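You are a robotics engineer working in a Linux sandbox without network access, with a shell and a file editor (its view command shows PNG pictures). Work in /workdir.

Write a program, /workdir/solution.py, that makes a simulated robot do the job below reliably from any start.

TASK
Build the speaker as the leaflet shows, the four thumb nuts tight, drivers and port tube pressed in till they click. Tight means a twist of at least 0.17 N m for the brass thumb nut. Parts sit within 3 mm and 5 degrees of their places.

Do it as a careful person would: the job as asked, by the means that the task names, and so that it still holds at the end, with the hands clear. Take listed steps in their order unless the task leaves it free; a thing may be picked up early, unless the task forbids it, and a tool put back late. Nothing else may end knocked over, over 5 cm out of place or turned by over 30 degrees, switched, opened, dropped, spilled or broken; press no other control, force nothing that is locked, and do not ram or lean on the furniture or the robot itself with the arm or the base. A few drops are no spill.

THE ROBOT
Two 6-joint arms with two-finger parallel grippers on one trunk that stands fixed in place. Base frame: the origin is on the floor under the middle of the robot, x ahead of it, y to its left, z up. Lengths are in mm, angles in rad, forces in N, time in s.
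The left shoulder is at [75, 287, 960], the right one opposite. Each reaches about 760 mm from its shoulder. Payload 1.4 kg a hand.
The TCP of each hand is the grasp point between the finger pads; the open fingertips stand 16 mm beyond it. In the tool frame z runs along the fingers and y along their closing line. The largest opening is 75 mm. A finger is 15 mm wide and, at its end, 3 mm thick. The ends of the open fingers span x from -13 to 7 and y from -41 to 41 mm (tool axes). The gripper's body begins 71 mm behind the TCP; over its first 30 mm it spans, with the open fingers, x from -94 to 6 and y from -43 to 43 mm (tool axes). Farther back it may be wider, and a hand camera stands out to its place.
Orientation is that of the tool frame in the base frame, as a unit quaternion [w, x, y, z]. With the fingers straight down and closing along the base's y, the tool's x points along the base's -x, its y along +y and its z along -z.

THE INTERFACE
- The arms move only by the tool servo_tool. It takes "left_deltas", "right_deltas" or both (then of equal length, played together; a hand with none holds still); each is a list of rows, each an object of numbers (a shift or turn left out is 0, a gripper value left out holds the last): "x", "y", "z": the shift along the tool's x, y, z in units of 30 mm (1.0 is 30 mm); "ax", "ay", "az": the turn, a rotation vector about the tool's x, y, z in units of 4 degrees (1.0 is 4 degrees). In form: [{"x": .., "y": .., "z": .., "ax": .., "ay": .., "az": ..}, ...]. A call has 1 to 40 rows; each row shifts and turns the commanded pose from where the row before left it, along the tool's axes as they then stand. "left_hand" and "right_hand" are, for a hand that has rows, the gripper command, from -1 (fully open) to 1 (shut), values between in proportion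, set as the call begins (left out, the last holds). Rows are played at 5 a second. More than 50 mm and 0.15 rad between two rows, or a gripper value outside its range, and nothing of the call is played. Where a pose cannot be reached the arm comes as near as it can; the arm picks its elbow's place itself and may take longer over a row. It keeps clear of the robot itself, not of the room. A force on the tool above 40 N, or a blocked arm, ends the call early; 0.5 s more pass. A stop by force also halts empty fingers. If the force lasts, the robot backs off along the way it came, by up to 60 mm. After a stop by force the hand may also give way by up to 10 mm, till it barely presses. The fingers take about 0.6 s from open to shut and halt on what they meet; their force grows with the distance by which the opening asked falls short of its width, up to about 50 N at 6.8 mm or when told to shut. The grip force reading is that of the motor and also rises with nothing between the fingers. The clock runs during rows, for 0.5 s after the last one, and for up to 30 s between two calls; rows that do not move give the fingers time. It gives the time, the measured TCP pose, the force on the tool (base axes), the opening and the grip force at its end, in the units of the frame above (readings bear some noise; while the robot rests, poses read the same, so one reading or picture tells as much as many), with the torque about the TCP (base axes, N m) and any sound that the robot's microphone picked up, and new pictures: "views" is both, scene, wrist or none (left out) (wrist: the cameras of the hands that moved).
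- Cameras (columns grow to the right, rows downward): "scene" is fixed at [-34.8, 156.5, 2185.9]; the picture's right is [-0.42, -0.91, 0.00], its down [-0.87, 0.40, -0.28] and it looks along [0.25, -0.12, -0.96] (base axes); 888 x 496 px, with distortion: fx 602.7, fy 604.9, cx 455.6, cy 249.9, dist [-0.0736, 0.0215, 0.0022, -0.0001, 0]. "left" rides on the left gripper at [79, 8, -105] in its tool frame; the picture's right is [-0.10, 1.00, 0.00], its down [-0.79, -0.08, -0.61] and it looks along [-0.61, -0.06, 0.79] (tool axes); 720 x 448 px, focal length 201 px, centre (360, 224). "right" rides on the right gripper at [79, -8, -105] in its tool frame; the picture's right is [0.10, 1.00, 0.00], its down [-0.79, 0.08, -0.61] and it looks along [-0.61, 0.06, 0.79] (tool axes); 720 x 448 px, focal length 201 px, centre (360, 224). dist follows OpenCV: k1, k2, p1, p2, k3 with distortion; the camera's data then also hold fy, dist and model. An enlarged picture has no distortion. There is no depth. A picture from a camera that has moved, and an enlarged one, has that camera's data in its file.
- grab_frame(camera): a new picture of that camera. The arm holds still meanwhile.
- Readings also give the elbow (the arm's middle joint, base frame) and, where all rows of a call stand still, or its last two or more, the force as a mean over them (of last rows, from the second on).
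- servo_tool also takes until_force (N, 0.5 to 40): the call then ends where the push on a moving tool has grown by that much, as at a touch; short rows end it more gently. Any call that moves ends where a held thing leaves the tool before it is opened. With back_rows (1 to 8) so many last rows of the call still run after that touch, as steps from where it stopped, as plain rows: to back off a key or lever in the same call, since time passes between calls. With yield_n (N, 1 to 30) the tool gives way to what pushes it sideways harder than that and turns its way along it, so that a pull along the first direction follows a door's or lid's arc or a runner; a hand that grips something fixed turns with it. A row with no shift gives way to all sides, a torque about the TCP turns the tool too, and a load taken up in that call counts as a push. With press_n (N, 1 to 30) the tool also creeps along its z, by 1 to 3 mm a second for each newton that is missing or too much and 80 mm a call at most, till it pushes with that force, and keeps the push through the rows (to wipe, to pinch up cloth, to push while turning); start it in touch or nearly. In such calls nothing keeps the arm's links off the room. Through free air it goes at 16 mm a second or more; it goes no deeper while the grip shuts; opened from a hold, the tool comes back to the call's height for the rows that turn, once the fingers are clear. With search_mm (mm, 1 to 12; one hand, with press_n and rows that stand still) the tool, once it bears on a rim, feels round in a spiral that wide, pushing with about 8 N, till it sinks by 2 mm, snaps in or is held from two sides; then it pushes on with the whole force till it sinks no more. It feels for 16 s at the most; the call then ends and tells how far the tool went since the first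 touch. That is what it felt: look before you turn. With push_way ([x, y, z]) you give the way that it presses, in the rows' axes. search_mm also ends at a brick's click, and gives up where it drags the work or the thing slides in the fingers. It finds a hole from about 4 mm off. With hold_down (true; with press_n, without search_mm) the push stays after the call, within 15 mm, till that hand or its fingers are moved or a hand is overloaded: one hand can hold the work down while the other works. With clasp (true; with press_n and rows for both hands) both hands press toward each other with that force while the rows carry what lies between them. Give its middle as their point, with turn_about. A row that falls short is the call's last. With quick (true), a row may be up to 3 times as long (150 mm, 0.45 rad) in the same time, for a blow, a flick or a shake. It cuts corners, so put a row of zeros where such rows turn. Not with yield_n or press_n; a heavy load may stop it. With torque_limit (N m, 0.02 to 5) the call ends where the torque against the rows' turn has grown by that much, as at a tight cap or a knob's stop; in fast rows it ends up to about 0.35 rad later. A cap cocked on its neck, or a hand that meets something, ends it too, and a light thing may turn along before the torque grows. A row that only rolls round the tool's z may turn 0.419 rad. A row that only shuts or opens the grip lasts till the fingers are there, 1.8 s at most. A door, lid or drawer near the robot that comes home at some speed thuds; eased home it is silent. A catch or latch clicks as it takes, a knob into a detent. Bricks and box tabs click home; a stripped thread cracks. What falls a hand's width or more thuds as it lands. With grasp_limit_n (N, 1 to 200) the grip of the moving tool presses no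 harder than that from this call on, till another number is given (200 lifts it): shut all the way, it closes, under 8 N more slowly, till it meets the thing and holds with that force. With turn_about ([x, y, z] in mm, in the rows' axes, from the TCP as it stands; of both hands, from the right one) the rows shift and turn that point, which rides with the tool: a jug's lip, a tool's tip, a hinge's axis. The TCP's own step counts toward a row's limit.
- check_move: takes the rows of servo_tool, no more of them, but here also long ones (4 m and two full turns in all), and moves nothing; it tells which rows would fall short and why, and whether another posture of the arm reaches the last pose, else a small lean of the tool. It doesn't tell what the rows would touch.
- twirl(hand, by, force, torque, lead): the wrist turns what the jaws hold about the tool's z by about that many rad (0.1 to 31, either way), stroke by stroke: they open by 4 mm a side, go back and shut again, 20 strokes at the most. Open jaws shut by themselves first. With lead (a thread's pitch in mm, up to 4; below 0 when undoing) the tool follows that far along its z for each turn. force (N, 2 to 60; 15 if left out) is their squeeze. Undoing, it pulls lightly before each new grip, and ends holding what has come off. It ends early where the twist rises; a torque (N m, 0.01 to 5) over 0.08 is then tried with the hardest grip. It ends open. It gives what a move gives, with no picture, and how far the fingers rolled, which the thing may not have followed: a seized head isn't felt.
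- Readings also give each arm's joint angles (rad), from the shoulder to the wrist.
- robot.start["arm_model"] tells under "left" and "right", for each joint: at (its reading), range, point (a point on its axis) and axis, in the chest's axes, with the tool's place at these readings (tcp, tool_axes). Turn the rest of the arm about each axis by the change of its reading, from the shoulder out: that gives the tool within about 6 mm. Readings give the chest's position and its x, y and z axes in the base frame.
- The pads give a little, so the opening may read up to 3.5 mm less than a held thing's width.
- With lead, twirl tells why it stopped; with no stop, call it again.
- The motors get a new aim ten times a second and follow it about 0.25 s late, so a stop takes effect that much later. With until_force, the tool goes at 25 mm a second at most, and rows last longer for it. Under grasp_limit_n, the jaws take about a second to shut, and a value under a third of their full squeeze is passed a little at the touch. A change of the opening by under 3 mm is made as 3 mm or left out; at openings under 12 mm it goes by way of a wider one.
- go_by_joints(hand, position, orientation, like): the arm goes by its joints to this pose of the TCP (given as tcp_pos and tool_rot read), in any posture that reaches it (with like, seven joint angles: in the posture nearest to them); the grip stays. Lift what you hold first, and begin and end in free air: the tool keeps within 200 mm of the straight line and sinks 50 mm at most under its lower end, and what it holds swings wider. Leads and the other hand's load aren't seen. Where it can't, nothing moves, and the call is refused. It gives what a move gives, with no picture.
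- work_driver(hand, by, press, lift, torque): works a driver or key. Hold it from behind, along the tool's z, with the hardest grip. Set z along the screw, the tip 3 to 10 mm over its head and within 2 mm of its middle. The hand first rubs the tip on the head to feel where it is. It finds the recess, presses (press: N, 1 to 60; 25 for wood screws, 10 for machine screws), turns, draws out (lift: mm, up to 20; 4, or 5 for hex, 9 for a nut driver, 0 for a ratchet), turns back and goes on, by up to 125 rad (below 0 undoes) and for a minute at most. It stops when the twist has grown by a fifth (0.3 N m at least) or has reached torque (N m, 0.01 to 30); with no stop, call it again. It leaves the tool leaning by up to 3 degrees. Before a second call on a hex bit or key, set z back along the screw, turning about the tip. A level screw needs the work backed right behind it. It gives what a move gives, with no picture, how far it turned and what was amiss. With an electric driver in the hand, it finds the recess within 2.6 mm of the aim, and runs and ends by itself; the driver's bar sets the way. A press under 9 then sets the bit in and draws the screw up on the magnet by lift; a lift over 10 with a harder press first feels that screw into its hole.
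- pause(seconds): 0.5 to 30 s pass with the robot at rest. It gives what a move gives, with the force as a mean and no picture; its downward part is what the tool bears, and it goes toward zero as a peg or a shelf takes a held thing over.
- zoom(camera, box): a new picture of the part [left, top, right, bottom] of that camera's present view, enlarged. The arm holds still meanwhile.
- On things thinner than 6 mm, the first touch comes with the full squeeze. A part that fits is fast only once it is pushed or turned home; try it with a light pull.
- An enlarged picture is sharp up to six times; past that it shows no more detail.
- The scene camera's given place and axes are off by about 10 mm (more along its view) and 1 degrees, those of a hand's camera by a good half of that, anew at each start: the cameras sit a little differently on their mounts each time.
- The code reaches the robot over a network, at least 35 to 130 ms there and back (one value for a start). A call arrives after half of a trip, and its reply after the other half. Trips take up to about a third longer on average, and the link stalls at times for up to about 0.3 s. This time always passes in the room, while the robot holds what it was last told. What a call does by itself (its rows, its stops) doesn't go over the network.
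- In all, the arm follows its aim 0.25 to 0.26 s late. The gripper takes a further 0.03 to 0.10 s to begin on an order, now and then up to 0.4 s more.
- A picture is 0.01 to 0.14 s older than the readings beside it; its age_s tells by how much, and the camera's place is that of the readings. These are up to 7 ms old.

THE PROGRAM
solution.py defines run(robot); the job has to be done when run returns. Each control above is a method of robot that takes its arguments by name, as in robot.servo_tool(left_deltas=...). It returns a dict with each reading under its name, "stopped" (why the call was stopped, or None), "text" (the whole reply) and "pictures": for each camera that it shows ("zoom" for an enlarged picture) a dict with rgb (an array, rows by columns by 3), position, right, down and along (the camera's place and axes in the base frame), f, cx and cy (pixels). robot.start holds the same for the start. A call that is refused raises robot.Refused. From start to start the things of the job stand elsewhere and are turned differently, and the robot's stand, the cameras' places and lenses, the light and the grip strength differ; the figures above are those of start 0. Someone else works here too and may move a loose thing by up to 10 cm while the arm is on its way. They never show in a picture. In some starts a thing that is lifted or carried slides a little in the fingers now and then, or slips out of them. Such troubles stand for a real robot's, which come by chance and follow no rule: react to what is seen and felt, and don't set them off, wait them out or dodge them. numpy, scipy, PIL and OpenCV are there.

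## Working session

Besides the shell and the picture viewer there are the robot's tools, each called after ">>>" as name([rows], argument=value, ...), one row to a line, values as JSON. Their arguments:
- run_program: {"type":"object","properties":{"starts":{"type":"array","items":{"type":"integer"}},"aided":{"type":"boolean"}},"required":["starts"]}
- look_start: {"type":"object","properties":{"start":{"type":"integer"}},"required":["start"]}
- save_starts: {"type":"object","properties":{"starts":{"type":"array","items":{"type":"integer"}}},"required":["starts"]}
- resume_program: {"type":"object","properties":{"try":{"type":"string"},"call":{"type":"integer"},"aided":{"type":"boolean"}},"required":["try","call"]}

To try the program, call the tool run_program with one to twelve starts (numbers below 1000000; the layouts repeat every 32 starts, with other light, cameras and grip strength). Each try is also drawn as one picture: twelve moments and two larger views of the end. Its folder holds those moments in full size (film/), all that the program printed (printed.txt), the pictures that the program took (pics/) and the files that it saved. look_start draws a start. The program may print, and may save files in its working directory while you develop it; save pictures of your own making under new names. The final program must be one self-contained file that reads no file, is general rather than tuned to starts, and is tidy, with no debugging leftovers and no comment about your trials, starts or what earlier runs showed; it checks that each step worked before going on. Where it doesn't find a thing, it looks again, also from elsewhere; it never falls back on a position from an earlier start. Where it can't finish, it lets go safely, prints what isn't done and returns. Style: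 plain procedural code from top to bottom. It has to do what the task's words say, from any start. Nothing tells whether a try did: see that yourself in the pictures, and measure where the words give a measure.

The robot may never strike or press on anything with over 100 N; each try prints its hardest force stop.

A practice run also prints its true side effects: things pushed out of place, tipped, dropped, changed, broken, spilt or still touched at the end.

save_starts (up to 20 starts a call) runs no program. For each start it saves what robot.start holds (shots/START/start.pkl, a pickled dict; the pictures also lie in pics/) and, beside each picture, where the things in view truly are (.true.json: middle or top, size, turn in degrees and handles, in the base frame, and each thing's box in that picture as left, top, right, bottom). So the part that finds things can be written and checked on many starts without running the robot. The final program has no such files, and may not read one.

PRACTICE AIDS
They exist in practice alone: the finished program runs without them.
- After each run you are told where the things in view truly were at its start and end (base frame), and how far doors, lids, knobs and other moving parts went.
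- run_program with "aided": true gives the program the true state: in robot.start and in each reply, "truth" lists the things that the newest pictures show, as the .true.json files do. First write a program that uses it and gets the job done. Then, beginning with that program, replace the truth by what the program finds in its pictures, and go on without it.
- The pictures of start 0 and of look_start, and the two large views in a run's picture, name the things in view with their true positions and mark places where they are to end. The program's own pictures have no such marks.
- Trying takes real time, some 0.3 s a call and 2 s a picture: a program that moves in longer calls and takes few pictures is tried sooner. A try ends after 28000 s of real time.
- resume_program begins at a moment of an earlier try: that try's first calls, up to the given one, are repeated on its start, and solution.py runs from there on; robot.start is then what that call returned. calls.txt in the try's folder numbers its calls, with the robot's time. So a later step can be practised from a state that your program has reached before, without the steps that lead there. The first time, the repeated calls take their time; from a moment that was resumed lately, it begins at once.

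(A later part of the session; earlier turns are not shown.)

>>> run_program(starts=[500,501,502,503,504,505,506,507,508,509,510,511])

```text
start 500: the program ran to its end; ended at 2642 s after 905 calls; force stops 0; side effects: speaker tweeter is still touched; picture: runs/063_start500/film.png
truly, at the start (base frame, mm): speaker cabinet middle [378.0, -33.0, 794.0], turned -14.0 degrees; crossover middle [333.0, 260.0, 767.0], turned 76.0 degrees; window brace middle [346.0, 417.0, 782.0], turned -92.0 degrees; damping pad middle [276.0, 350.0, 768.0], turned -169.0 degrees; damping pad middle [261.0, 275.0, 768.0], turned -2.0 degrees; speaker baffle middle [461.0, 327.0, 768.0], turned -92.0 degrees; woofer middle [513.0, -231.0, 768.0], turned -23.0 degrees; woofer middle [350.0, -374.0, 768.0], turned 14.0 degrees; tweeter middle [423.0, -230.0, 761.0], turned 179.0 degrees; port tube middle [475.0, -331.0, 765.0], turned 73.0 degrees; brass thumb nut middle [273.0, -269.0, 755.0], turned -104.0 degrees; brass thumb nut middle [319.0, -208.0, 755.0], turned 5.0 degrees; brass thumb nut middle [317.0, -455.0, 755.0], turned -74.0 degrees; brass thumb nut middle [489.0, -401.0, 755.0], turned -65.0 degrees; driver parts board middle [382.0, -333.0, 746.0], turned -89.0 degrees; cabinet parts board middle [373.0, 331.0, 753.0], turned -92.0 degrees
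truly, at the end (base frame, mm): speaker cabinet middle [330.0, 44.0, 794.0], turned -91.0 degrees; crossover middle [331.0, 82.0, 769.0], turned -92.0 degrees; window brace middle [331.0, 38.0, 789.0], turned 178.0 degrees; damping pad middle [328.0, -13.0, 775.0], turned -92.0 degrees; damping pad middle [333.0, 129.0, 775.0], turned 88.0 degrees; speaker baffle middle [330.0, 36.0, 831.0], turned -92.0 degrees; woofer middle [332.0, 119.0, 826.0], turned -174.0 degrees; woofer middle [329.0, 5.0, 826.0], turned 12.0 degrees; tweeter middle [64.0, -88.0, 158.0], turned -124.0 degrees; port tube middle [491.0, -335.0, 765.0], turned -7.0 degrees; brass thumb nut middle [293.0, 161.0, 844.0], turned 99.0 degrees; brass thumb nut middle [367.0, -89.0, 844.0], turned -78.0 degrees; brass thumb nut middle [287.0, -86.0, 844.0], turned -9.0 degrees; brass thumb nut middle [373.0, 159.0, 844.0], turned -31.0 degrees; cabinet parts board middle [373.0, 331.0, 753.0], turned -92.0 degrees; driver parts board middle [382.0, -333.0, 746.0], turned -89.0 degrees
stopped in row 6 (left hand): the held thing left the tool; the commanded pose is now the measured one; trying again
stopped in row 6 (right hand): the held thing left the tool; the commanded pose is now the measured one; trying again
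stopped in row 8 (right hand): the held thing left the tool; the commanded pose is now the measured one; trying again
Giving up: a tweeter was not found
Not done: tweeter, port tube

start 501: the program ran to its end; ended at 2015 s after 1003 calls; force stops 0; side effects: none; picture: runs/063_start501/film.png
truly, at the start (base frame, mm): speaker cabinet middle [370.0, -79.0, 794.0], turned -178.0 degrees; crossover middle [355.0, 94.0, 767.0], turned -108.0 degrees; window brace middle [356.0, 248.0, 782.0], turned -92.0 degrees; damping pad middle [275.0, 226.0, 768.0], turned -2.0 degrees; damping pad middle [278.0, 92.0, 768.0], turned 149.0 degrees; speaker baffle middle [471.0, 158.0, 768.0], turned -92.0 degrees; woofer middle [522.0, -359.0, 768.0], turned 44.0 degrees; woofer middle [325.0, -494.0, 768.0], turned 160.0 degrees; tweeter middle [512.0, -216.0, 753.0], turned -57.0 degrees; port tube middle [377.0, -400.0, 765.0], turned -14.0 degrees; brass thumb nut middle [300.0, -286.0, 755.0], turned 7.0 degrees; brass thumb nut middle [364.0, -220.0, 747.0], turned 44.0 degrees; brass thumb nut middle [518.0, -465.0, 755.0], turned -95.0 degrees; brass thumb nut middle [248.0, -297.0, 755.0], turned -41.0 degrees; purple plug middle [502.0, 414.0, 747.0], turned -90.0 degrees; blue plug middle [502.0, 444.0, 747.0], turned -90.0 degrees
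truly, at the end (base frame, mm): speaker cabinet middle [395.0, -78.0, 794.0], turned -177.0 degrees; crossover middle [432.0, -77.0, 769.0], turned -177.0 degrees; window brace middle [390.0, -79.0, 789.0], turned -87.0 degrees; damping pad middle [338.0, -80.0, 775.0], turned 3.0 degrees; damping pad middle [480.0, -75.0, 775.0], turned -178.0 degrees; speaker baffle middle [387.0, -79.0, 831.0], turned -177.0 degrees; woofer middle [470.0, -75.0, 826.0], turned 79.0 degrees; woofer middle [356.0, -80.0, 826.0], turned -63.0 degrees; tweeter middle [413.0, -78.0, 833.0], turned -22.0 degrees; port tube middle [295.0, -84.0, 819.0], turned 32.0 degrees; brass thumb nut middle [509.0, -33.0, 844.0], turned -60.0 degrees; brass thumb nut middle [265.0, -125.0, 844.0], turned 45.0 degrees; brass thumb nut middle [513.0, -113.0, 844.0], turned -109.0 degrees; brass thumb nut middle [261.0, -45.0, 844.0], turned 162.0 degrees; driver parts board middle [395.0, -412.0, 746.0], turned -90.0 degrees; blue plug middle [502.0, 444.0, 747.0], turned -90.0 degrees
the thumb nut does not go in; trying again
the port tube does not go in; trying again
The speaker is built.

start 502: the program ran to its end; ended at 1792 s after 820 calls; force stops 0; side effects: none; picture: runs/063_start502/film.png
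truly, at the start (base frame, mm): speaker cabinet middle [425.0, 101.0, 794.0], turned -5.0 degrees; crossover middle [381.0, 337.0, 767.0], turned -177.0 degrees; window brace middle [419.0, 487.0, 782.0], turned -97.0 degrees; damping pad middle [342.0, 514.0, 768.0], turned -31.0 degrees; damping pad middle [330.0, 403.0, 768.0], turned 84.0 degrees; speaker baffle middle [526.0, 389.0, 768.0], turned -97.0 degrees; woofer middle [560.0, -152.0, 768.0], turned 60.0 degrees; woofer middle [442.0, -275.0, 768.0], turned -89.0 degrees; tweeter middle [335.0, -17.0, 753.0], turned -10.0 degrees; port tube middle [550.0, -244.0, 765.0], turned 164.0 degrees; brass thumb nut middle [417.0, -121.0, 755.0], turned -156.0 degrees; brass thumb nut middle [454.0, -179.0, 755.0], turned -55.0 degrees; brass thumb nut middle [536.0, -334.0, 755.0], turned -174.0 degrees; brass thumb nut middle [304.0, -283.0, 755.0], turned 21.0 degrees; cabinet parts board middle [439.0, 399.0, 753.0], turned -97.0 degrees; driver parts board middle [441.0, -215.0, 746.0], turned -89.0 degrees
truly, at the end (base frame, mm): speaker cabinet middle [392.0, 114.0, 794.0], turned -62.0 degrees; crossover middle [374.0, 147.0, 769.0], turned -62.0 degrees; window brace middle [395.0, 109.0, 789.0], turned -152.0 degrees; damping pad middle [420.0, 63.0, 775.0], turned -62.0 degrees; damping pad middle [350.0, 191.0, 775.0], turned -62.0 degrees; speaker baffle middle [396.0, 107.0, 831.0], turned -62.0 degrees; woofer middle [357.0, 180.0, 826.0], turned -165.0 degrees; woofer middle [411.0, 80.0, 826.0], turned -32.0 degrees; tweeter middle [384.0, 130.0, 833.0], turned 70.0 degrees; port tube middle [439.0, 26.0, 819.0], turned 18.0 degrees; brass thumb nut middle [489.0, 17.0, 844.0], turned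 -109.0 degrees; brass thumb nut middle [302.0, 197.0, 844.0], turned -47.0 degrees; brass thumb nut middle [372.0, 235.0, 844.0], turned -168.0 degrees; brass thumb nut middle [419.0, -21.0, 844.0], turned 161.0 degrees; cabinet parts board middle [439.0, 399.0, 753.0], turned -97.0 degrees
the window brace does not go in; trying again
The speaker is built.

start 503: the program ran to its end; ended at 2351 s after 777 calls; force stops 0; side effects: speaker nut on the floor; picture: runs/063_start503/film.png
truly, at the start (base frame, mm): speaker cabinet middle [470.0, -86.0, 794.0], turned -93.0 degrees; crossover middle [404.0, 159.0, 768.0], turned -59.0 degrees; window brace middle [408.0, 310.0, 782.0], turned -89.0 degrees; damping pad middle [326.0, 265.0, 768.0], turned 84.0 degrees; damping pad middle [330.0, 163.0, 768.0], turned 1.0 degrees; speaker baffle middle [527.0, 227.0, 768.0], turned -89.0 degrees; woofer middle [337.0, -202.0, 760.0], turned 39.0 degrees; woofer middle [445.0, -522.0, 768.0], turned -10.0 degrees; tweeter middle [435.0, -296.0, 761.0], turned -130.0 degrees; port tube middle [569.0, -520.0, 765.0], turned -78.0 degrees; brass thumb nut middle [628.0, -332.0, 747.0], turned 40.0 degrees; brass thumb nut middle [506.0, -314.0, 755.0], turned -31.0 degrees; brass thumb nut middle [272.0, -427.0, 750.0], turned 22.0 degrees; brass thumb nut middle [417.0, -398.0, 755.0], turned -172.0 degrees; driver parts board middle [443.0, -412.0, 746.0], turned -90.0 degrees; cabinet parts board middle [439.0, 225.0, 753.0], turned -89.0 degrees
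truly, at the end (base frame, mm): speaker cabinet middle [392.0, -70.0, 794.0], turned -73.0 degrees; crossover middle [381.0, -35.0, 769.0], turned -73.0 degrees; window brace middle [394.0, -76.0, 789.0], turned 17.0 degrees; damping pad middle [410.0, -125.0, 775.0], turned -73.0 degrees; damping pad middle [367.0, 12.0, 775.0], turned -72.0 degrees; speaker baffle middle [395.0, -77.0, 831.0], turned -74.0 degrees; woofer middle [337.0, -202.0, 760.0], turned 39.0 degrees; woofer middle [445.0, -522.0, 768.0], turned -10.0 degrees; tweeter middle [435.0, -296.0, 761.0], turned -130.0 degrees; port tube middle [571.0, -519.0, 765.0], turned -27.0 degrees; brass thumb nut middle [392.0, -208.0, 850.0], turned 104.0 degrees; brass thumb nut middle [469.0, -185.0, 850.0], turned 73.0 degrees; brass thumb nut middle [93.0, -1793.0, 10.0], turned -83.0 degrees; brass thumb nut middle [321.0, 30.0, 850.0], turned -40.0 degrees; driver parts board middle [443.0, -412.0, 746.0], turned -90.0 degrees; cabinet parts board middle [439.0, 226.0, 753.0], turned -89.0 degrees
stopped in row 5 (right hand): the held thing left the tool; the commanded pose is now the measured one; trying again
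Giving up: a thumb nut was not found
Not done: thumb nut, thumb nut, thumb nut, thumb nut, woofer, woofer, tweeter, port tube

start 504: the program ran to its end; ended at 1416 s after 640 calls; force stops 0; side effects: none; picture: runs/063_start504/film.png
truly, at the start (base frame, mm): speaker cabinet middle [538.0, -33.0, 794.0], turned -174.0 degrees; crossover middle [526.0, 158.0, 766.0], turned -2.0 degrees; window brace middle [515.0, 317.0, 782.0], turned -90.0 degrees; damping pad middle [444.0, 337.0, 768.0], turned -127.0 degrees; damping pad middle [445.0, 204.0, 768.0], turned -39.0 degrees; speaker baffle middle [633.0, 232.0, 768.0], turned -90.0 degrees; woofer middle [581.0, -198.0, 760.0], turned 107.0 degrees; woofer middle [653.0, -492.0, 768.0], turned 127.0 degrees; tweeter middle [451.0, -245.0, 753.0], turned 88.0 degrees; port tube middle [560.0, -425.0, 765.0], turned -11.0 degrees; brass thumb nut middle [511.0, -256.0, 747.0], turned -176.0 degrees; brass thumb nut middle [534.0, -357.0, 755.0], turned 62.0 degrees; brass thumb nut middle [486.0, -538.0, 755.0], turned -168.0 degrees; brass thumb nut middle [610.0, -409.0, 755.0], turned -123.0 degrees; cabinet parts board middle [545.0, 232.0, 753.0], turned -90.0 degrees; driver parts board middle [552.0, -434.0, 746.0], turned -91.0 degrees
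truly, at the end (base frame, mm): speaker cabinet middle [416.0, -58.0, 794.0], turned -92.0 degrees; crossover middle [417.0, -21.0, 769.0], turned -92.0 degrees; window brace middle [416.0, -64.0, 789.0], turned -2.0 degrees; damping pad middle [414.0, -115.0, 775.0], turned -92.0 degrees; damping pad middle [418.0, 28.0, 775.0], turned -92.0 degrees; speaker baffle middle [415.0, -66.0, 831.0], turned -92.0 degrees; woofer middle [418.0, 17.0, 826.0], turned 109.0 degrees; woofer middle [415.0, -97.0, 826.0], turned 121.0 degrees; tweeter middle [416.0, -40.0, 833.0], turned -152.0 degrees; port tube middle [413.0, -158.0, 819.0], turned -73.0 degrees; brass thumb nut middle [452.0, -191.0, 844.0], turned -139.0 degrees; brass thumb nut middle [379.0, 59.0, 844.0], turned -133.0 degrees; brass thumb nut middle [459.0, 57.0, 844.0], turned -151.0 degrees; brass thumb nut middle [372.0, -189.0, 844.0], turned 147.0 degrees
The speaker is built.

start 505: the program ran to its end; ended at 1669 s after 724 calls; force stops 0; side effects: none; picture: runs/063_start505/film.png
truly, at the start (base frame, mm): speaker cabinet middle [492.0, -15.0, 794.0], turned -96.0 degrees; crossover middle [515.0, 215.0, 766.0], turned 121.0 degrees; window brace middle [515.0, 383.0, 782.0], turned -91.0 degrees; damping pad middle [427.0, 396.0, 768.0], turned 104.0 degrees; damping pad middle [448.0, 243.0, 768.0], turned -1.0 degrees; speaker baffle middle [632.0, 296.0, 768.0], turned -91.0 degrees; woofer middle [635.0, -282.0, 768.0], turned -90.0 degrees; woofer middle [572.0, -420.0, 768.0], turned -177.0 degrees; tweeter middle [483.0, -307.0, 761.0], turned 176.0 degrees; port tube middle [508.0, -415.0, 765.0], turned 10.0 degrees; brass thumb nut middle [719.0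, -288.0, 747.0], turned 17.0 degrees; brass thumb nut middle [709.0, -175.0, 747.0], turned 24.0 degrees; brass thumb nut middle [404.0, -324.0, 755.0], turned -1.0 degrees; brass thumb nut middle [414.0, -398.0, 755.0], turned -64.0 degrees; driver parts board middle [545.0, -362.0, 746.0], turned -90.0 degrees
truly, at the end (base frame, mm): speaker cabinet middle [403.0, 15.0, 794.0], turned -91.0 degrees; crossover middle [403.0, 52.0, 769.0], turned -91.0 degrees; window brace middle [403.0, 9.0, 789.0], turned 180.0 degrees; damping pad middle [401.0, -42.0, 775.0], turned 89.0 degrees; damping pad middle [403.0, 102.0, 775.0], turned 89.0 degrees; speaker baffle middle [402.0, 7.0, 831.0], turned -91.0 degrees; woofer middle [403.0, 90.0, 826.0], turned -50.0 degrees; woofer middle [402.0, -24.0, 826.0], turned -118.0 degrees; tweeter middle [402.0, 33.0, 833.0], turned -152.0 degrees; port tube middle [401.0, -85.0, 819.0], turned -14.0 degrees; brass thumb nut middle [444.0, 131.0, 844.0], turned 73.0 degrees; brass thumb nut middle [361.0, -116.0, 844.0], turned 26.0 degrees; brass thumb nut middle [441.0, -117.0, 844.0], turned 19.0 degrees; brass thumb nut middle [364.0, 132.0, 844.0], turned 55.0 degrees
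The speaker is built.

start 506: the program ran to its end; ended at 1531 s after 689 calls; force stops 0; side effects: none; picture: runs/063_start506/film.png
truly, at the start (base frame, mm): speaker cabinet middle [454.0, -67.0, 794.0], turned 163.0 degrees; crossover middle [423.0, 126.0, 764.0], turned 111.0 degrees; window brace middle [414.0, 312.0, 782.0], turned -89.0 degrees; damping pad middle [334.0, 286.0, 768.0], turned 1.0 degrees; damping pad middle [328.0, 138.0, 768.0], turned -151.0 degrees; speaker baffle middle [533.0, 228.0, 768.0], turned -89.0 degrees; woofer middle [577.0, -339.0, 768.0], turned -49.0 degrees; woofer middle [329.0, -436.0, 768.0], turned -12.0 degrees; tweeter middle [554.0, -226.0, 753.0], turned 144.0 degrees; port tube middle [307.0, -518.0, 767.0], turned 149.0 degrees; brass thumb nut middle [392.0, -250.0, 747.0], turned -61.0 degrees; brass thumb nut middle [310.0, -372.0, 755.0], turned 67.0 degrees; brass thumb nut middle [275.0, -291.0, 750.0], turned -24.0 degrees; brass thumb nut middle [428.0, -437.0, 755.0], turned -22.0 degrees; cabinet parts board middle [445.0, 227.0, 753.0], turned -89.0 degrees; purple plug middle [552.0, 414.0, 747.0], turned -90.0 degrees
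truly, at the end (base frame, mm): speaker cabinet middle [321.0, -61.0, 794.0], turned -91.0 degrees; crossover middle [321.0, -24.0, 769.0], turned -91.0 degrees; window brace middle [321.0, -66.0, 789.0], turned 179.0 degrees; damping pad middle [320.0, -119.0, 775.0], turned 88.0 degrees; damping pad middle [322.0, 26.0, 775.0], turned -91.0 degrees; speaker baffle middle [321.0, -68.0, 831.0], turned -91.0 degrees; woofer middle [322.0, 15.0, 826.0], turned -1.0 degrees; woofer middle [320.0, -99.0, 826.0], turned 87.0 degrees; tweeter middle [321.0, -42.0, 833.0], turned -173.0 degrees; port tube middle [319.0, -160.0, 819.0], turned 141.0 degrees; brass thumb nut middle [358.0, -193.0, 844.0], turned 102.0 degrees; brass thumb nut middle [283.0, 56.0, 844.0], turned 162.0 degrees; brass thumb nut middle [278.0, -192.0, 844.0], turned -86.0 degrees; brass thumb nut middle [363.0, 54.0, 844.0], turned -22.0 degrees; driver parts board middle [445.0, -412.0, 746.0], turned -90.0 degrees; cabinet parts board middle [445.0, 227.0, 753.0], turned -89.0 degrees
the stud was not felt where it was seen; trying again
The speaker is built.

start 507: the program ran to its end; ended at 1463 s after 697 calls; force stops 0; side effects: none; picture: runs/063_start507/film.png
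truly, at the start (base frame, mm): speaker cabinet middle [419.0, -48.0, 794.0], turned -169.0 degrees; crossover middle [409.0, 115.0, 765.0], turned -144.0 degrees; window brace middle [426.0, 321.0, 782.0], turned -91.0 degrees; damping pad middle [328.0, 314.0, 768.0], turned -167.0 degrees; damping pad middle [342.0, 178.0, 768.0], turned -1.0 degrees; speaker baffle middle [542.0, 233.0, 768.0], turned -91.0 degrees; woofer middle [562.0, -304.0, 768.0], turned 118.0 degrees; woofer middle [308.0, -463.0, 768.0], turned -43.0 degrees; tweeter middle [382.0, -298.0, 761.0], turned 9.0 degrees; port tube middle [564.0, -513.0, 765.0], turned -106.0 degrees; brass thumb nut middle [468.0, -300.0, 755.0], turned 9.0 degrees; brass thumb nut middle [373.0, -374.0, 755.0], turned -169.0 degrees; brass thumb nut middle [615.0, -442.0, 747.0], turned 90.0 degrees; brass thumb nut middle [368.0, -538.0, 755.0], turned -145.0 degrees; driver parts board middle [441.0, -411.0, 746.0], turned -88.0 degrees; cabinet parts board middle [454.0, 235.0, 753.0], turned -91.0 degrees
truly, at the end (base frame, mm): speaker cabinet middle [319.0, -48.0, 794.0], turned -91.0 degrees; crossover middle [320.0, -11.0, 769.0], turned -91.0 degrees; window brace middle [319.0, -55.0, 789.0], turned 179.0 degrees; damping pad middle [317.0, -105.0, 775.0], turned -92.0 degrees; damping pad middle [321.0, 38.0, 775.0], turned 89.0 degrees; speaker baffle middle [319.0, -57.0, 831.0], turned -91.0 degrees; woofer middle [321.0, 26.0, 826.0], turned 163.0 degrees; woofer middle [318.0, -88.0, 826.0], turned 49.0 degrees; tweeter middle [320.0, -31.0, 833.0], turned 59.0 degrees; port tube middle [317.0, -149.0, 819.0], turned -110.0 degrees; brass thumb nut middle [355.0, -181.0, 844.0],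 turned -48.0 degrees; brass thumb nut middle [282.0, 69.0, 844.0], turned -96.0 degrees; brass thumb nut middle [362.0, 67.0, 844.0], turned 98.0 degrees; brass thumb nut middle [275.0, -179.0, 844.0], turned -72.0 degrees; driver parts board middle [441.0, -411.0, 746.0], turned -88.0 degrees; cabinet parts board middle [454.0, 235.0, 753.0], turned -91.0 degrees
the port tube does not go in; trying again
The speaker is built.

start 508: the program ran to its end; ended at 2070 s after 900 calls; force stops 0; side effects: none; picture: runs/063_start508/film.png
truly, at the start (base frame, mm): speaker cabinet middle [432.0, 127.0, 794.0], turned -2.0 degrees; crossover middle [390.0, 287.0, 762.0], turned 129.0 degrees; window brace middle [414.0, 462.0, 782.0], turned -93.0 degrees; damping pad middle [335.0, 374.0, 768.0], turned -109.0 degrees; damping pad middle [318.0, 305.0, 768.0], turned -177.0 degrees; speaker baffle middle [527.0, 371.0, 768.0], turned -93.0 degrees; woofer middle [558.0, -182.0, 768.0], turned 165.0 degrees; woofer middle [342.0, -373.0, 768.0], turned 174.0 degrees; tweeter middle [480.0, -176.0, 761.0], turned 49.0 degrees; port tube middle [512.0, -281.0, 765.0], turned -106.0 degrees; brass thumb nut middle [310.0, -186.0, 755.0], turned -61.0 degrees; brass thumb nut middle [340.0, -227.0, 755.0], turned -90.0 degrees; brass thumb nut middle [275.0, -275.0, 750.0], turned -146.0 degrees; brass thumb nut middle [425.0, -242.0, 755.0], turned -1.0 degrees; driver parts board middle [445.0, -262.0, 746.0], turned -90.0 degrees; cabinet parts board middle [439.0, 376.0, 753.0], turned -93.0 degrees
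truly, at the end (base frame, mm): speaker cabinet middle [339.0, 78.0, 794.0], turned -90.0 degrees; crossover middle [339.0, 114.0, 769.0], turned -91.0 degrees; window brace middle [340.0, 72.0, 789.0], turned 180.0 degrees; damping pad middle [338.0, 20.0, 775.0], turned -91.0 degrees; damping pad middle [338.0, 163.0, 775.0], turned 89.0 degrees; speaker baffle middle [339.0, 70.0, 831.0], turned -91.0 degrees; woofer middle [340.0, 153.0, 826.0], turned -15.0 degrees; woofer middle [339.0, 39.0, 826.0], turned 53.0 degrees; tweeter middle [339.0, 96.0, 833.0], turned -121.0 degrees; port tube middle [338.0, -22.0, 819.0], turned -96.0 degrees; brass thumb nut middle [378.0, -54.0, 844.0], turned -93.0 degrees; brass thumb nut middle [300.0, 194.0, 844.0], turned 40.0 degrees; brass thumb nut middle [380.0, 194.0, 844.0], turned -175.0 degrees; brass thumb nut middle [298.0, -54.0, 844.0], turned -47.0 degrees; cabinet parts board middle [439.0, 376.0, 753.0], turned -93.0 degrees; driver parts board middle [445.0, -262.0, 746.0], turned -90.0 degrees
the damping pad is off its place; trying again
the damping pad is not where it was; trying again
the window brace does not go in; trying again
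The speaker is built.

start 509: the program ran to its end; ended at 1740 s after 770 calls; force stops 0; side effects: none; picture: runs/063_start509/film.png
truly, at the start (base frame, mm): speaker cabinet middle [470.0, 117.0, 794.0], turned 86.0 degrees; crossover middle [357.0, 308.0, 766.0], turned 92.0 degrees; window brace middle [357.0, 529.0, 782.0], turned -91.0 degrees; damping pad middle [271.0, 538.0, 768.0], turned 135.0 degrees; damping pad middle [273.0, 339.0, 768.0], turned 0.0 degrees; speaker baffle middle [474.0, 443.0, 768.0], turned -91.0 degrees; woofer middle [338.0, -18.0, 760.0], turned 136.0 degrees; woofer middle [414.0, -314.0, 768.0], turned -74.0 degrees; tweeter middle [359.0, -157.0, 761.0], turned 136.0 degrees; port tube middle [506.0, -180.0, 765.0], turned 151.0 degrees; brass thumb nut middle [480.0, -51.0, 751.0], turned 178.0 degrees; brass thumb nut middle [419.0, -128.0, 755.0], turned -122.0 degrees; brass thumb nut middle [252.0, -188.0, 755.0], turned 152.0 degrees; brass thumb nut middle [330.0, -319.0, 755.0], turned -79.0 degrees; driver parts board middle [395.0, -212.0, 746.0], turned -90.0 degrees; cabinet parts board middle [386.0, 444.0, 753.0], turned -91.0 degrees
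truly, at the end (base frame, mm): speaker cabinet middle [391.0, 197.0, 794.0], turned -178.0 degrees; crossover middle [428.0, 198.0, 769.0], turned -178.0 degrees; window brace middle [385.0, 196.0, 789.0], turned 92.0 degrees; damping pad middle [333.0, 193.0, 775.0], turned -179.0 degrees; damping pad middle [476.0, 199.0, 775.0], turned -178.0 degrees; speaker baffle middle [382.0, 196.0, 831.0], turned -178.0 degrees; woofer middle [465.0, 200.0, 826.0], turned 124.0 degrees; woofer middle [351.0, 195.0, 826.0], turned 104.0 degrees; tweeter middle [408.0, 197.0, 833.0], turned 36.0 degrees; port tube middle [291.0, 193.0, 819.0], turned 5.0 degrees; brass thumb nut middle [260.0, 152.0, 844.0], turned 115.0 degrees; brass thumb nut middle [505.0, 241.0, 844.0], turned 52.0 degrees; brass thumb nut middle [257.0, 232.0, 844.0], turned -93.0 degrees; brass thumb nut middle [508.0, 161.0, 844.0], turned 148.0 degrees; cabinet parts board middle [385.0, 444.0, 753.0], turned -91.0 degrees; driver parts board middle [395.0, -212.0, 746.0], turned -90.0 degrees
the damping pad is off its place; trying again
the damping pad is off its place; trying again
The speaker is built.

start 510: the program ran to its end; ended at 1677 s after 738 calls; force stops 0; side effects: none; picture: runs/063_start510/film.png
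truly, at the start (base frame, mm): speaker cabinet middle [439.0, 9.0, 794.0], turned -99.0 degrees; crossover middle [365.0, 297.0, 770.0], turned -90.0 degrees; window brace middle [365.0, 417.0, 782.0], turned -90.0 degrees; damping pad middle [293.0, 373.0, 768.0], turned 160.0 degrees; damping pad middle [298.0, 214.0, 768.0], turned 92.0 degrees; speaker baffle middle [483.0, 332.0, 768.0], turned -90.0 degrees; woofer middle [301.0, -131.0, 760.0], turned 159.0 degrees; woofer middle [419.0, -428.0, 768.0], turned 90.0 degrees; tweeter middle [291.0, -214.0, 761.0], turned -89.0 degrees; port tube middle [419.0, -311.0, 765.0], turned -129.0 degrees; brass thumb nut middle [509.0, -261.0, 755.0], turned 167.0 degrees; brass thumb nut middle [436.0, -198.0, 755.0], turned -177.0 degrees; brass thumb nut middle [490.0, -306.0, 755.0], turned 39.0 degrees; brass thumb nut middle [340.0, -337.0, 755.0], turned -138.0 degrees; driver parts board middle [395.0, -312.0, 746.0], turned -90.0 degrees; cabinet parts board middle [395.0, 332.0, 753.0], turned -90.0 degrees
truly, at the end (base frame, mm): speaker cabinet middle [363.0, 29.0, 794.0], turned -73.0 degrees; crossover middle [352.0, 64.0, 769.0], turned -73.0 degrees; window brace middle [365.0, 23.0, 789.0], turned -163.0 degrees; damping pad middle [380.0, -27.0, 775.0], turned 107.0 degrees; damping pad middle [336.0, 111.0, 775.0], turned 107.0 degrees; speaker baffle middle [366.0, 21.0, 831.0], turned -73.0 degrees; woofer middle [342.0, 100.0, 826.0], turned 26.0 degrees; woofer middle [376.0, -9.0, 826.0], turned -169.0 degrees; tweeter middle [359.0, 46.0, 833.0], turned -112.0 degrees; port tube middle [393.0, -67.0, 819.0], turned -59.0 degrees; brass thumb nut middle [291.0, 128.0, 844.0], turned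 -14.0 degrees; brass thumb nut middle [440.0, -86.0, 844.0], turned -120.0 degrees; brass thumb nut middle [368.0, 152.0, 844.0], turned 135.0 degrees; brass thumb nut middle [364.0, -109.0, 844.0], turned 141.0 degrees; cabinet parts board middle [395.0, 332.0, 753.0], turned -90.0 degrees; driver parts board middle [395.0, -312.0, 746.0], turned -90.0 degrees
the damping pad is not where it was; trying again
the arm falls short; trying again
the arm falls short; trying again
the arm falls short; trying again
the arm falls short; trying again
The speaker is built.

start 511: the program ran to its end; ended at 1469 s after 633 calls; force stops 0; side effects: none; picture: runs/063_start511/film.png
truly, at the start (base frame, mm): speaker cabinet middle [420.0, 68.0, 794.0], turned -42.0 degrees; crossover middle [411.0, 263.0, 764.0], turned 130.0 degrees; window brace middle [410.0, 456.0, 782.0], turned -89.0 degrees; damping pad middle [337.0, 388.0, 768.0], turned 97.0 degrees; damping pad middle [319.0, 307.0, 768.0], turned 100.0 degrees; speaker baffle middle [530.0, 374.0, 768.0], turned -89.0 degrees; woofer middle [515.0, -198.0, 768.0], turned -88.0 degrees; woofer middle [447.0, -376.0, 768.0], turned -51.0 degrees; tweeter middle [386.0, -173.0, 761.0], turned 167.0 degrees; port tube middle [527.0, -356.0, 765.0], turned 145.0 degrees; brass thumb nut middle [627.0, -227.0, 747.0], turned -114.0 degrees; brass thumb nut middle [576.0, -114.0, 747.0], turned -110.0 degrees; brass thumb nut middle [408.0, -277.0, 755.0], turned 57.0 degrees; brass thumb nut middle [525.0, -253.0, 755.0], turned 172.0 degrees; driver parts board middle [428.0, -281.0, 746.0], turned -88.0 degrees; cabinet parts board middle [442.0, 372.0, 753.0], turned -89.0 degrees
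truly, at the end (base frame, mm): speaker cabinet middle [339.0, 59.0, 794.0], turned -90.0 degrees; crossover middle [338.0, 96.0, 769.0], turned -90.0 degrees; window brace middle [339.0, 54.0, 789.0], turned 180.0 degrees; damping pad middle [339.0, 2.0, 775.0], turned 88.0 degrees; damping pad middle [340.0, 145.0, 775.0], turned 90.0 degrees; speaker baffle middle [339.0, 51.0, 831.0], turned -90.0 degrees; woofer middle [339.0, 134.0, 826.0], turned 42.0 degrees; woofer middle [339.0, 20.0, 826.0], turned -69.0 degrees; tweeter middle [339.0, 77.0, 833.0], turned -71.0 degrees; port tube middle [339.0, -41.0, 819.0], turned 106.0 degrees; brass thumb nut middle [379.0, 175.0, 844.0], turned -145.0 degrees; brass thumb nut middle [299.0, 175.0, 844.0], turned -153.0 degrees; brass thumb nut middle [379.0, -73.0, 844.0], turned 26.0 degrees; brass thumb nut middle [299.0, -73.0, 844.0], turned -128.0 degrees; cabinet parts board middle [442.0, 372.0, 753.0], turned -89.0 degrees; driver parts board middle [428.0, -281.0, 746.0], turned -88.0 degrees
The speaker is built.
```

View /workdir/runs/063_start500/film.png

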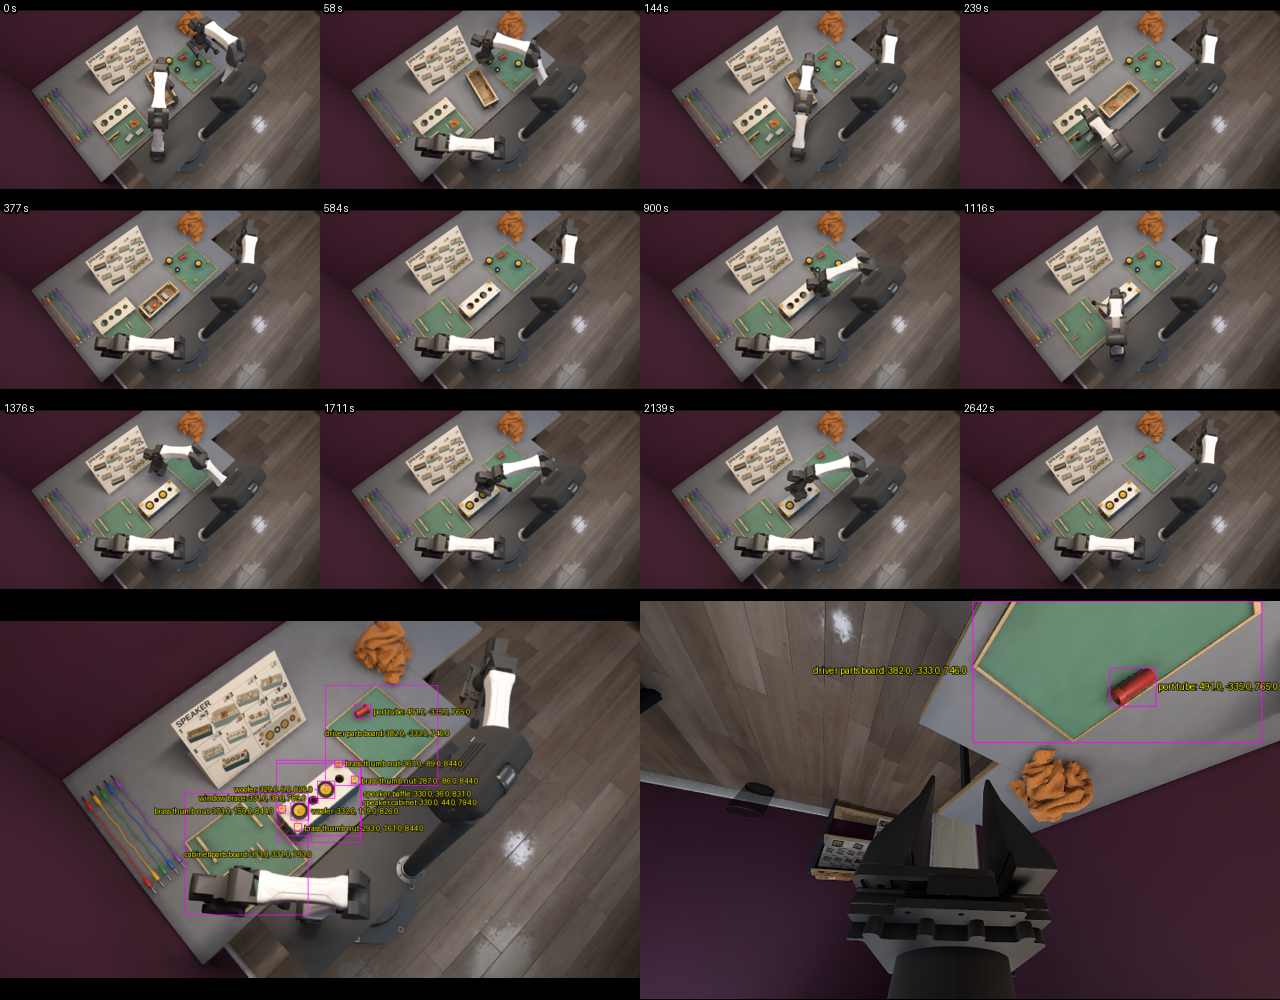

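```bash
cd /workdir && ls runs/063_start500 && grep -n "left the tool" runs/063_start500/calls.txt runs/063_start503/calls.txt | cut -c1-300; head -5 runs/063_start500/calls.txt | cut -c1-300; cat src/i_handling.py
```

```text
calls.txt
film
film.png
pics
printed.txt
solution.py
1 4.9 s servo_tool
2 8.9 s servo_tool
3 9.1 s zoom
4 10.6 s servo_tool
5 10.7 s zoom
# ---------------------------------------------------------------- looking closely, taking and setting down

def look(hand, thing, margin=8.0):
    """An enlarged picture of a thing and what lies round it."""
    lens = cell.lenses[hand]
    mount = true_mount(hand, cell.flaws[hand])
    if cell.held:
        cell.held.pose = tool(hand) @ cell.in_hand
    points = apply(thing.pose, np.vstack(thing.kind.solids))
    wide = SimpleNamespace(pose=tool(hand) @ mount, f=lens['f'], centre=np.array([lens['cx'], lens['cy']]))
    pixels = np.clip(to_pixels(wide, np.vstack([points + offset for offset in block(*[-margin, margin] * 2, 0, 0)])), 0, PICTURE)
    size = PICTURE * np.clip((np.ptp(pixels, axis=0) / PICTURE).max(), 1 / 6, 1)
    corner = np.clip((pixels.min(0) + pixels.max(0) - size) / 2, 0, PICTURE - size)
    view = snap(hand, (*corner, *(corner + size)))
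    view.tool = view.pose @ inv(mount)
    if cell.held:
        cell.held.pose = view.tool @ cell.in_hand
    return view


def check_speaker(hand, span=3):
    """Look at the speaker and correct the poses of all its parts."""
    mark = landmark()
    found = refit([look(hand, mark)], mark, span, [span, span, 1.5, 0.4, 0.4, span / 2])
    if found.share < 0.5:
        cell.speaker_known = find_speaker([snap(hand)])
        raise Trouble('the speaker is not where it was')
    put_speaker(found.pose)


def viewpoints(thing):
    """The tool's poses for a close look at a part, the camera's places, and how good the view is from each."""
    at, points, others = middle(thing), apply(thing.pose, thing.kind.points[::9]), screens(thing)
    tools = product(shift(*at), shift(z=[0, 90]), turns(24), spin('y', 180 - np.array([-10, 5, 20, 35, 48])), shift(z=-60 - thing.kind.size))
    eyes = apply(tools, cell.mounts['left'][:3, 3] * (1, 0, 1))
    worth = 0.001 + np.array([unhidden(points, eye, others).mean() ** 2 for eye in eyes])
    return tools, eyes, worth / np.linalg.norm(eyes - at, axis=1) ** 3


def inspect(thing):
    """Look at a part from close by and from three sides, to see how it lies. Tells whether it is there."""
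    kind, at, others, views = thing.kind, middle(thing), screens(thing), []
    tools, eyes, worth = viewpoints(thing)
    for _ in range(3):
        hand, choice = best_of(tools, 60, worth)
        if hand is None:
            return False
        travel(hand, tools[choice], 60)
        views.append(look(hand, thing, 30))
        worth *= 1.01 - np.exp(-((eyes - eyes[choice]) ** 2).sum(1) / 130 ** 2)
    seats = cell.cabinet.pose @ shift(z=STEPS[kind].rests) @ STEPS[kind].places
    guesses = [thing.pose, *(seat for seat in seats if np.linalg.norm(seat[:2, 3] - at[:2]) < 30)]
    guesses += [recognise([view], kind, shift(*at) @ spin('z', heading(thing.pose)), max(22, kind.size / 2), others).pose for view in views]
    trials = []
    for thing.pose in guesses:
        trials.append([refit([view], thing, 8, [4, 4, 3, 2, 2, 2]) for view in views])
    fits = max(trials, key=lambda fits: sum(map(evidence, fits)))
    best = max(fits, key=evidence).pose
    new = all(np.linalg.norm(middle(other) - apply(best, kind.middle)) > 0.7 * kind.size for other in parts(kind) if other is not thing)
    thing.inspected = new and np.median([found.share for found in fits]) > (0.62 if kind is BAFFLE else 0.45)
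    thing.pose = best if thing.inspected else guesses[0]
    return thing.inspected


def follow_leads(kind, poses):
    """Inspect these poses until a part of this kind is found at one. Tells whether it was."""
    for pose in poses:
        thing = new_thing(kind, pose)
        try:
            if inspect(thing):
                return True
        finally:
            if not thing.inspected:
                cell.things.remove(thing)
    return False


def find_again(kind):
    """Look for a missing part where the overview has changed and where it was last seen, then from more and more places."""
    last, views, tried = last_seen(kind), [], []
    near = last[:3, 3]
    if follow_leads(kind, changed_places(kind)[:2] + [level(last, support(near, screens())) @ kind.rests[0]] * fallen(kind)):
        return
    for hand, aside in rounds(near):
        views += look_round(hand, aside)
        leads = [pose for pose in find(views, kind, near, 500) if all(gap(pose, old)[0] > 15 for old in tried)][:3]
        if follow_leads(kind, leads):
            return
        tried += leads


def find_missing():
    """Look for the parts that are missing, then note how the table looks."""
    for kind in missing():
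        find_again(kind)
    cell.overview = overview()


def check(hand, thing):
    """Look closely at a loose part and correct its pose. Tells whether enough of it was in sight."""
    view = look(hand, thing, 14)
    found = refit([view], thing, 12, [8, 8, 3, 6, 6, 8])
    if not thing.inspected:
        other = recognise([view], thing.kind, shift(*middle(thing)), 12, screens(thing))
        found = other if other.share > found.share + 0.06 else found
    there = found.count > 0.5 * found.shown + 3
    if found.shown < (25 if there else 50):
        return False
    if not there:
        forget(thing)
        raise Trouble(f'the {thing.kind.name} is not where it was')
    upright = level(found.pose, support(found.pose[:3, 3]) + thing.kind.rests[0][2, 3])
    if np.all(np.less(gap(found.pose, upright), (6, 16))):
        other = fit([view], thing.kind, found.pose, upright, [8, 8, 1, 0.4, 0.4, 6], screens(thing))
        found = other if other.share > 0.75 * found.share else found
    thing.pose = found.pose
    return True


def holding(hand):
    return -5 < width(hand) - cell.span < 7 and cell.readings[hand + '_grasp_force'] > 2


def check_hold(hand):
    """Look at the held part and correct its pose in the hand. Tells whether it was seen there."""
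    if not holding(hand):
        raise Trouble(f'the {cell.held.kind.name} is not in the hand')
    view = look(hand, cell.held, 12)
    found = refit([view], cell.held, 3, [2, 0.5, 2, 1.5, 3, 1.5], view.tool[:3, :3])
    if found.share < 0.55:
        slid = refit([view], cell.held, 9, [8, 0.8, 8, 2, 15, 2], view.tool[:3, :3])
        found = slid if slid.share > found.share + 0.04 else found
    if found.share > 0.43:
        cell.held.pose, cell.in_hand = found.pose, inv(view.tool) @ found.pose
    return found.share > 0.43


def fits_between(hand, goal, opening, least, *left_out):
    """Whether the hand can still be at a pose that has changed since it was planned."""
    return leeway(hand, goal) > -2 and arm_room(hand, height_map(standing(*left_out), 1), goal[None], hand_points(opening))[0] > least


def take(thing, plan, force=200):
    """Pick a thing up. Tells whether it did, which it does not where things have moved since the plan was made."""
    hand = plan.hand
    grasp = plan.relabel @ plan.grasp
    planned = thing.pose @ grasp
    cell.bad_grasps.append(planned)
    travel(hand, shift(z=HOVER) @ planned, opening=plan.opening)
    known = len(missing())
    take_stock([snap(hand)])
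    if thing not in cell.things or len(missing()) > known:
        return False
    if thing is cell.cabinet:
        check_speaker(hand, 12)
    elif not check(hand, thing) and not thing.inspected:
        if not inspect(thing):
            forget(thing)
        return False
    goal = thing.pose @ grasp
    if np.any(np.greater(gap(goal, planned), (15, 15))):
        return False
    if not fits_between(hand, goal, plan.opening, plan.least - 6, thing):
        return False
    come_down(hand, goal, HOVER - 8, pace=9)
    if gap(tool(hand), goal)[0] > 6:
        raise Trouble(f'something is in the way at the {thing.kind.name}')
    grip(hand, 0, force)
    thing.pose = thing.pose @ plan.relabel
    cell.held, cell.span, cell.taken_from, cell.in_hand = thing, plan.span, thing.pose, inv(tool(hand)) @ thing.pose
    cell.in_hand[1, 3] = inv(plan.grasp)[1, 3]
    if not holding(hand):
        raise Trouble(f'the {thing.kind.name} was missed')
    push(hand, shift(z=HOVER) @ goal, pace=12)
    note_lag(hand)
    if not holding(hand):
        raise Trouble(f'the {thing.kind.name} has slipped out of the hand')
    return True


def let_go(hand, gape, rise, back=0.0):
    """Take the strain off the arm, part the jaws, draw them back and go up."""
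    here = tool(hand)
    cell.lags[hand] *= 0
    push(hand, here)
    thing, cell.held = cell.held, None
    thing.pose, thing.inspected = here @ cell.in_hand, False
    grip(hand, min(cell.span + gape, 75))
    push(hand, *(shift(z=[0, 8, rise]) @ here @ shift(z=-back)), pace=12)


def set_down(hand, pose):
    """Put the held thing on the table or a board."""
    thing = cell.held
    travel(hand, shift(z=25) @ pose @ inv(cell.in_hand))
    if thing is not cell.cabinet:
        check_hold(hand)
    push(hand, shift(z=6) @ pose @ inv(cell.in_hand))
    cell.lags[hand] *= 0
    push(hand, shift(z=-3) @ pose @ inv(cell.in_hand), pace=3)
    let_go(hand, 10, HOVER - 10, 15)
    if thing is cell.cabinet:
        put_speaker(pose)
        check_speaker(hand, 15)
    else:
        found = recognise([look(hand, thing, 25)], thing.kind, level(shift(*middle(thing)) @ spin('z', heading(pose)), TABLE), 14, screens(thing))
        thing.pose = found.pose if found.share > 0.5 else thing.pose


def get_clear():
    """After trouble: put down what is still held, free the fingers and go up."""
    hand = cell.active
    if cell.held and holding(hand):
        push(hand, shift(z=HOVER + 25) @ tool(hand), pace=10)
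        renew_aim(hand)
        return set_down(hand, plan_stop(hand))
    if cell.held and cell.held.kind is CABINET:
        put_speaker(level(tool(hand) @ cell.in_hand, RIM))
        cell.speaker_known = False
    elif cell.held:
        cell.held.pose = tool(hand) @ cell.in_hand
        forget(cell.held)
    cell.held = None
    cell.lags[hand] *= 0
    if cell.readings[hand + '_grasp_force'] > 2:
        grip(hand, min(width(hand) + 10, 75))
    push(hand, shift(z=max(900 - tool(hand)[2, 3], 10)) @ tool(hand), pace=12)
    renew_aim(hand)
```

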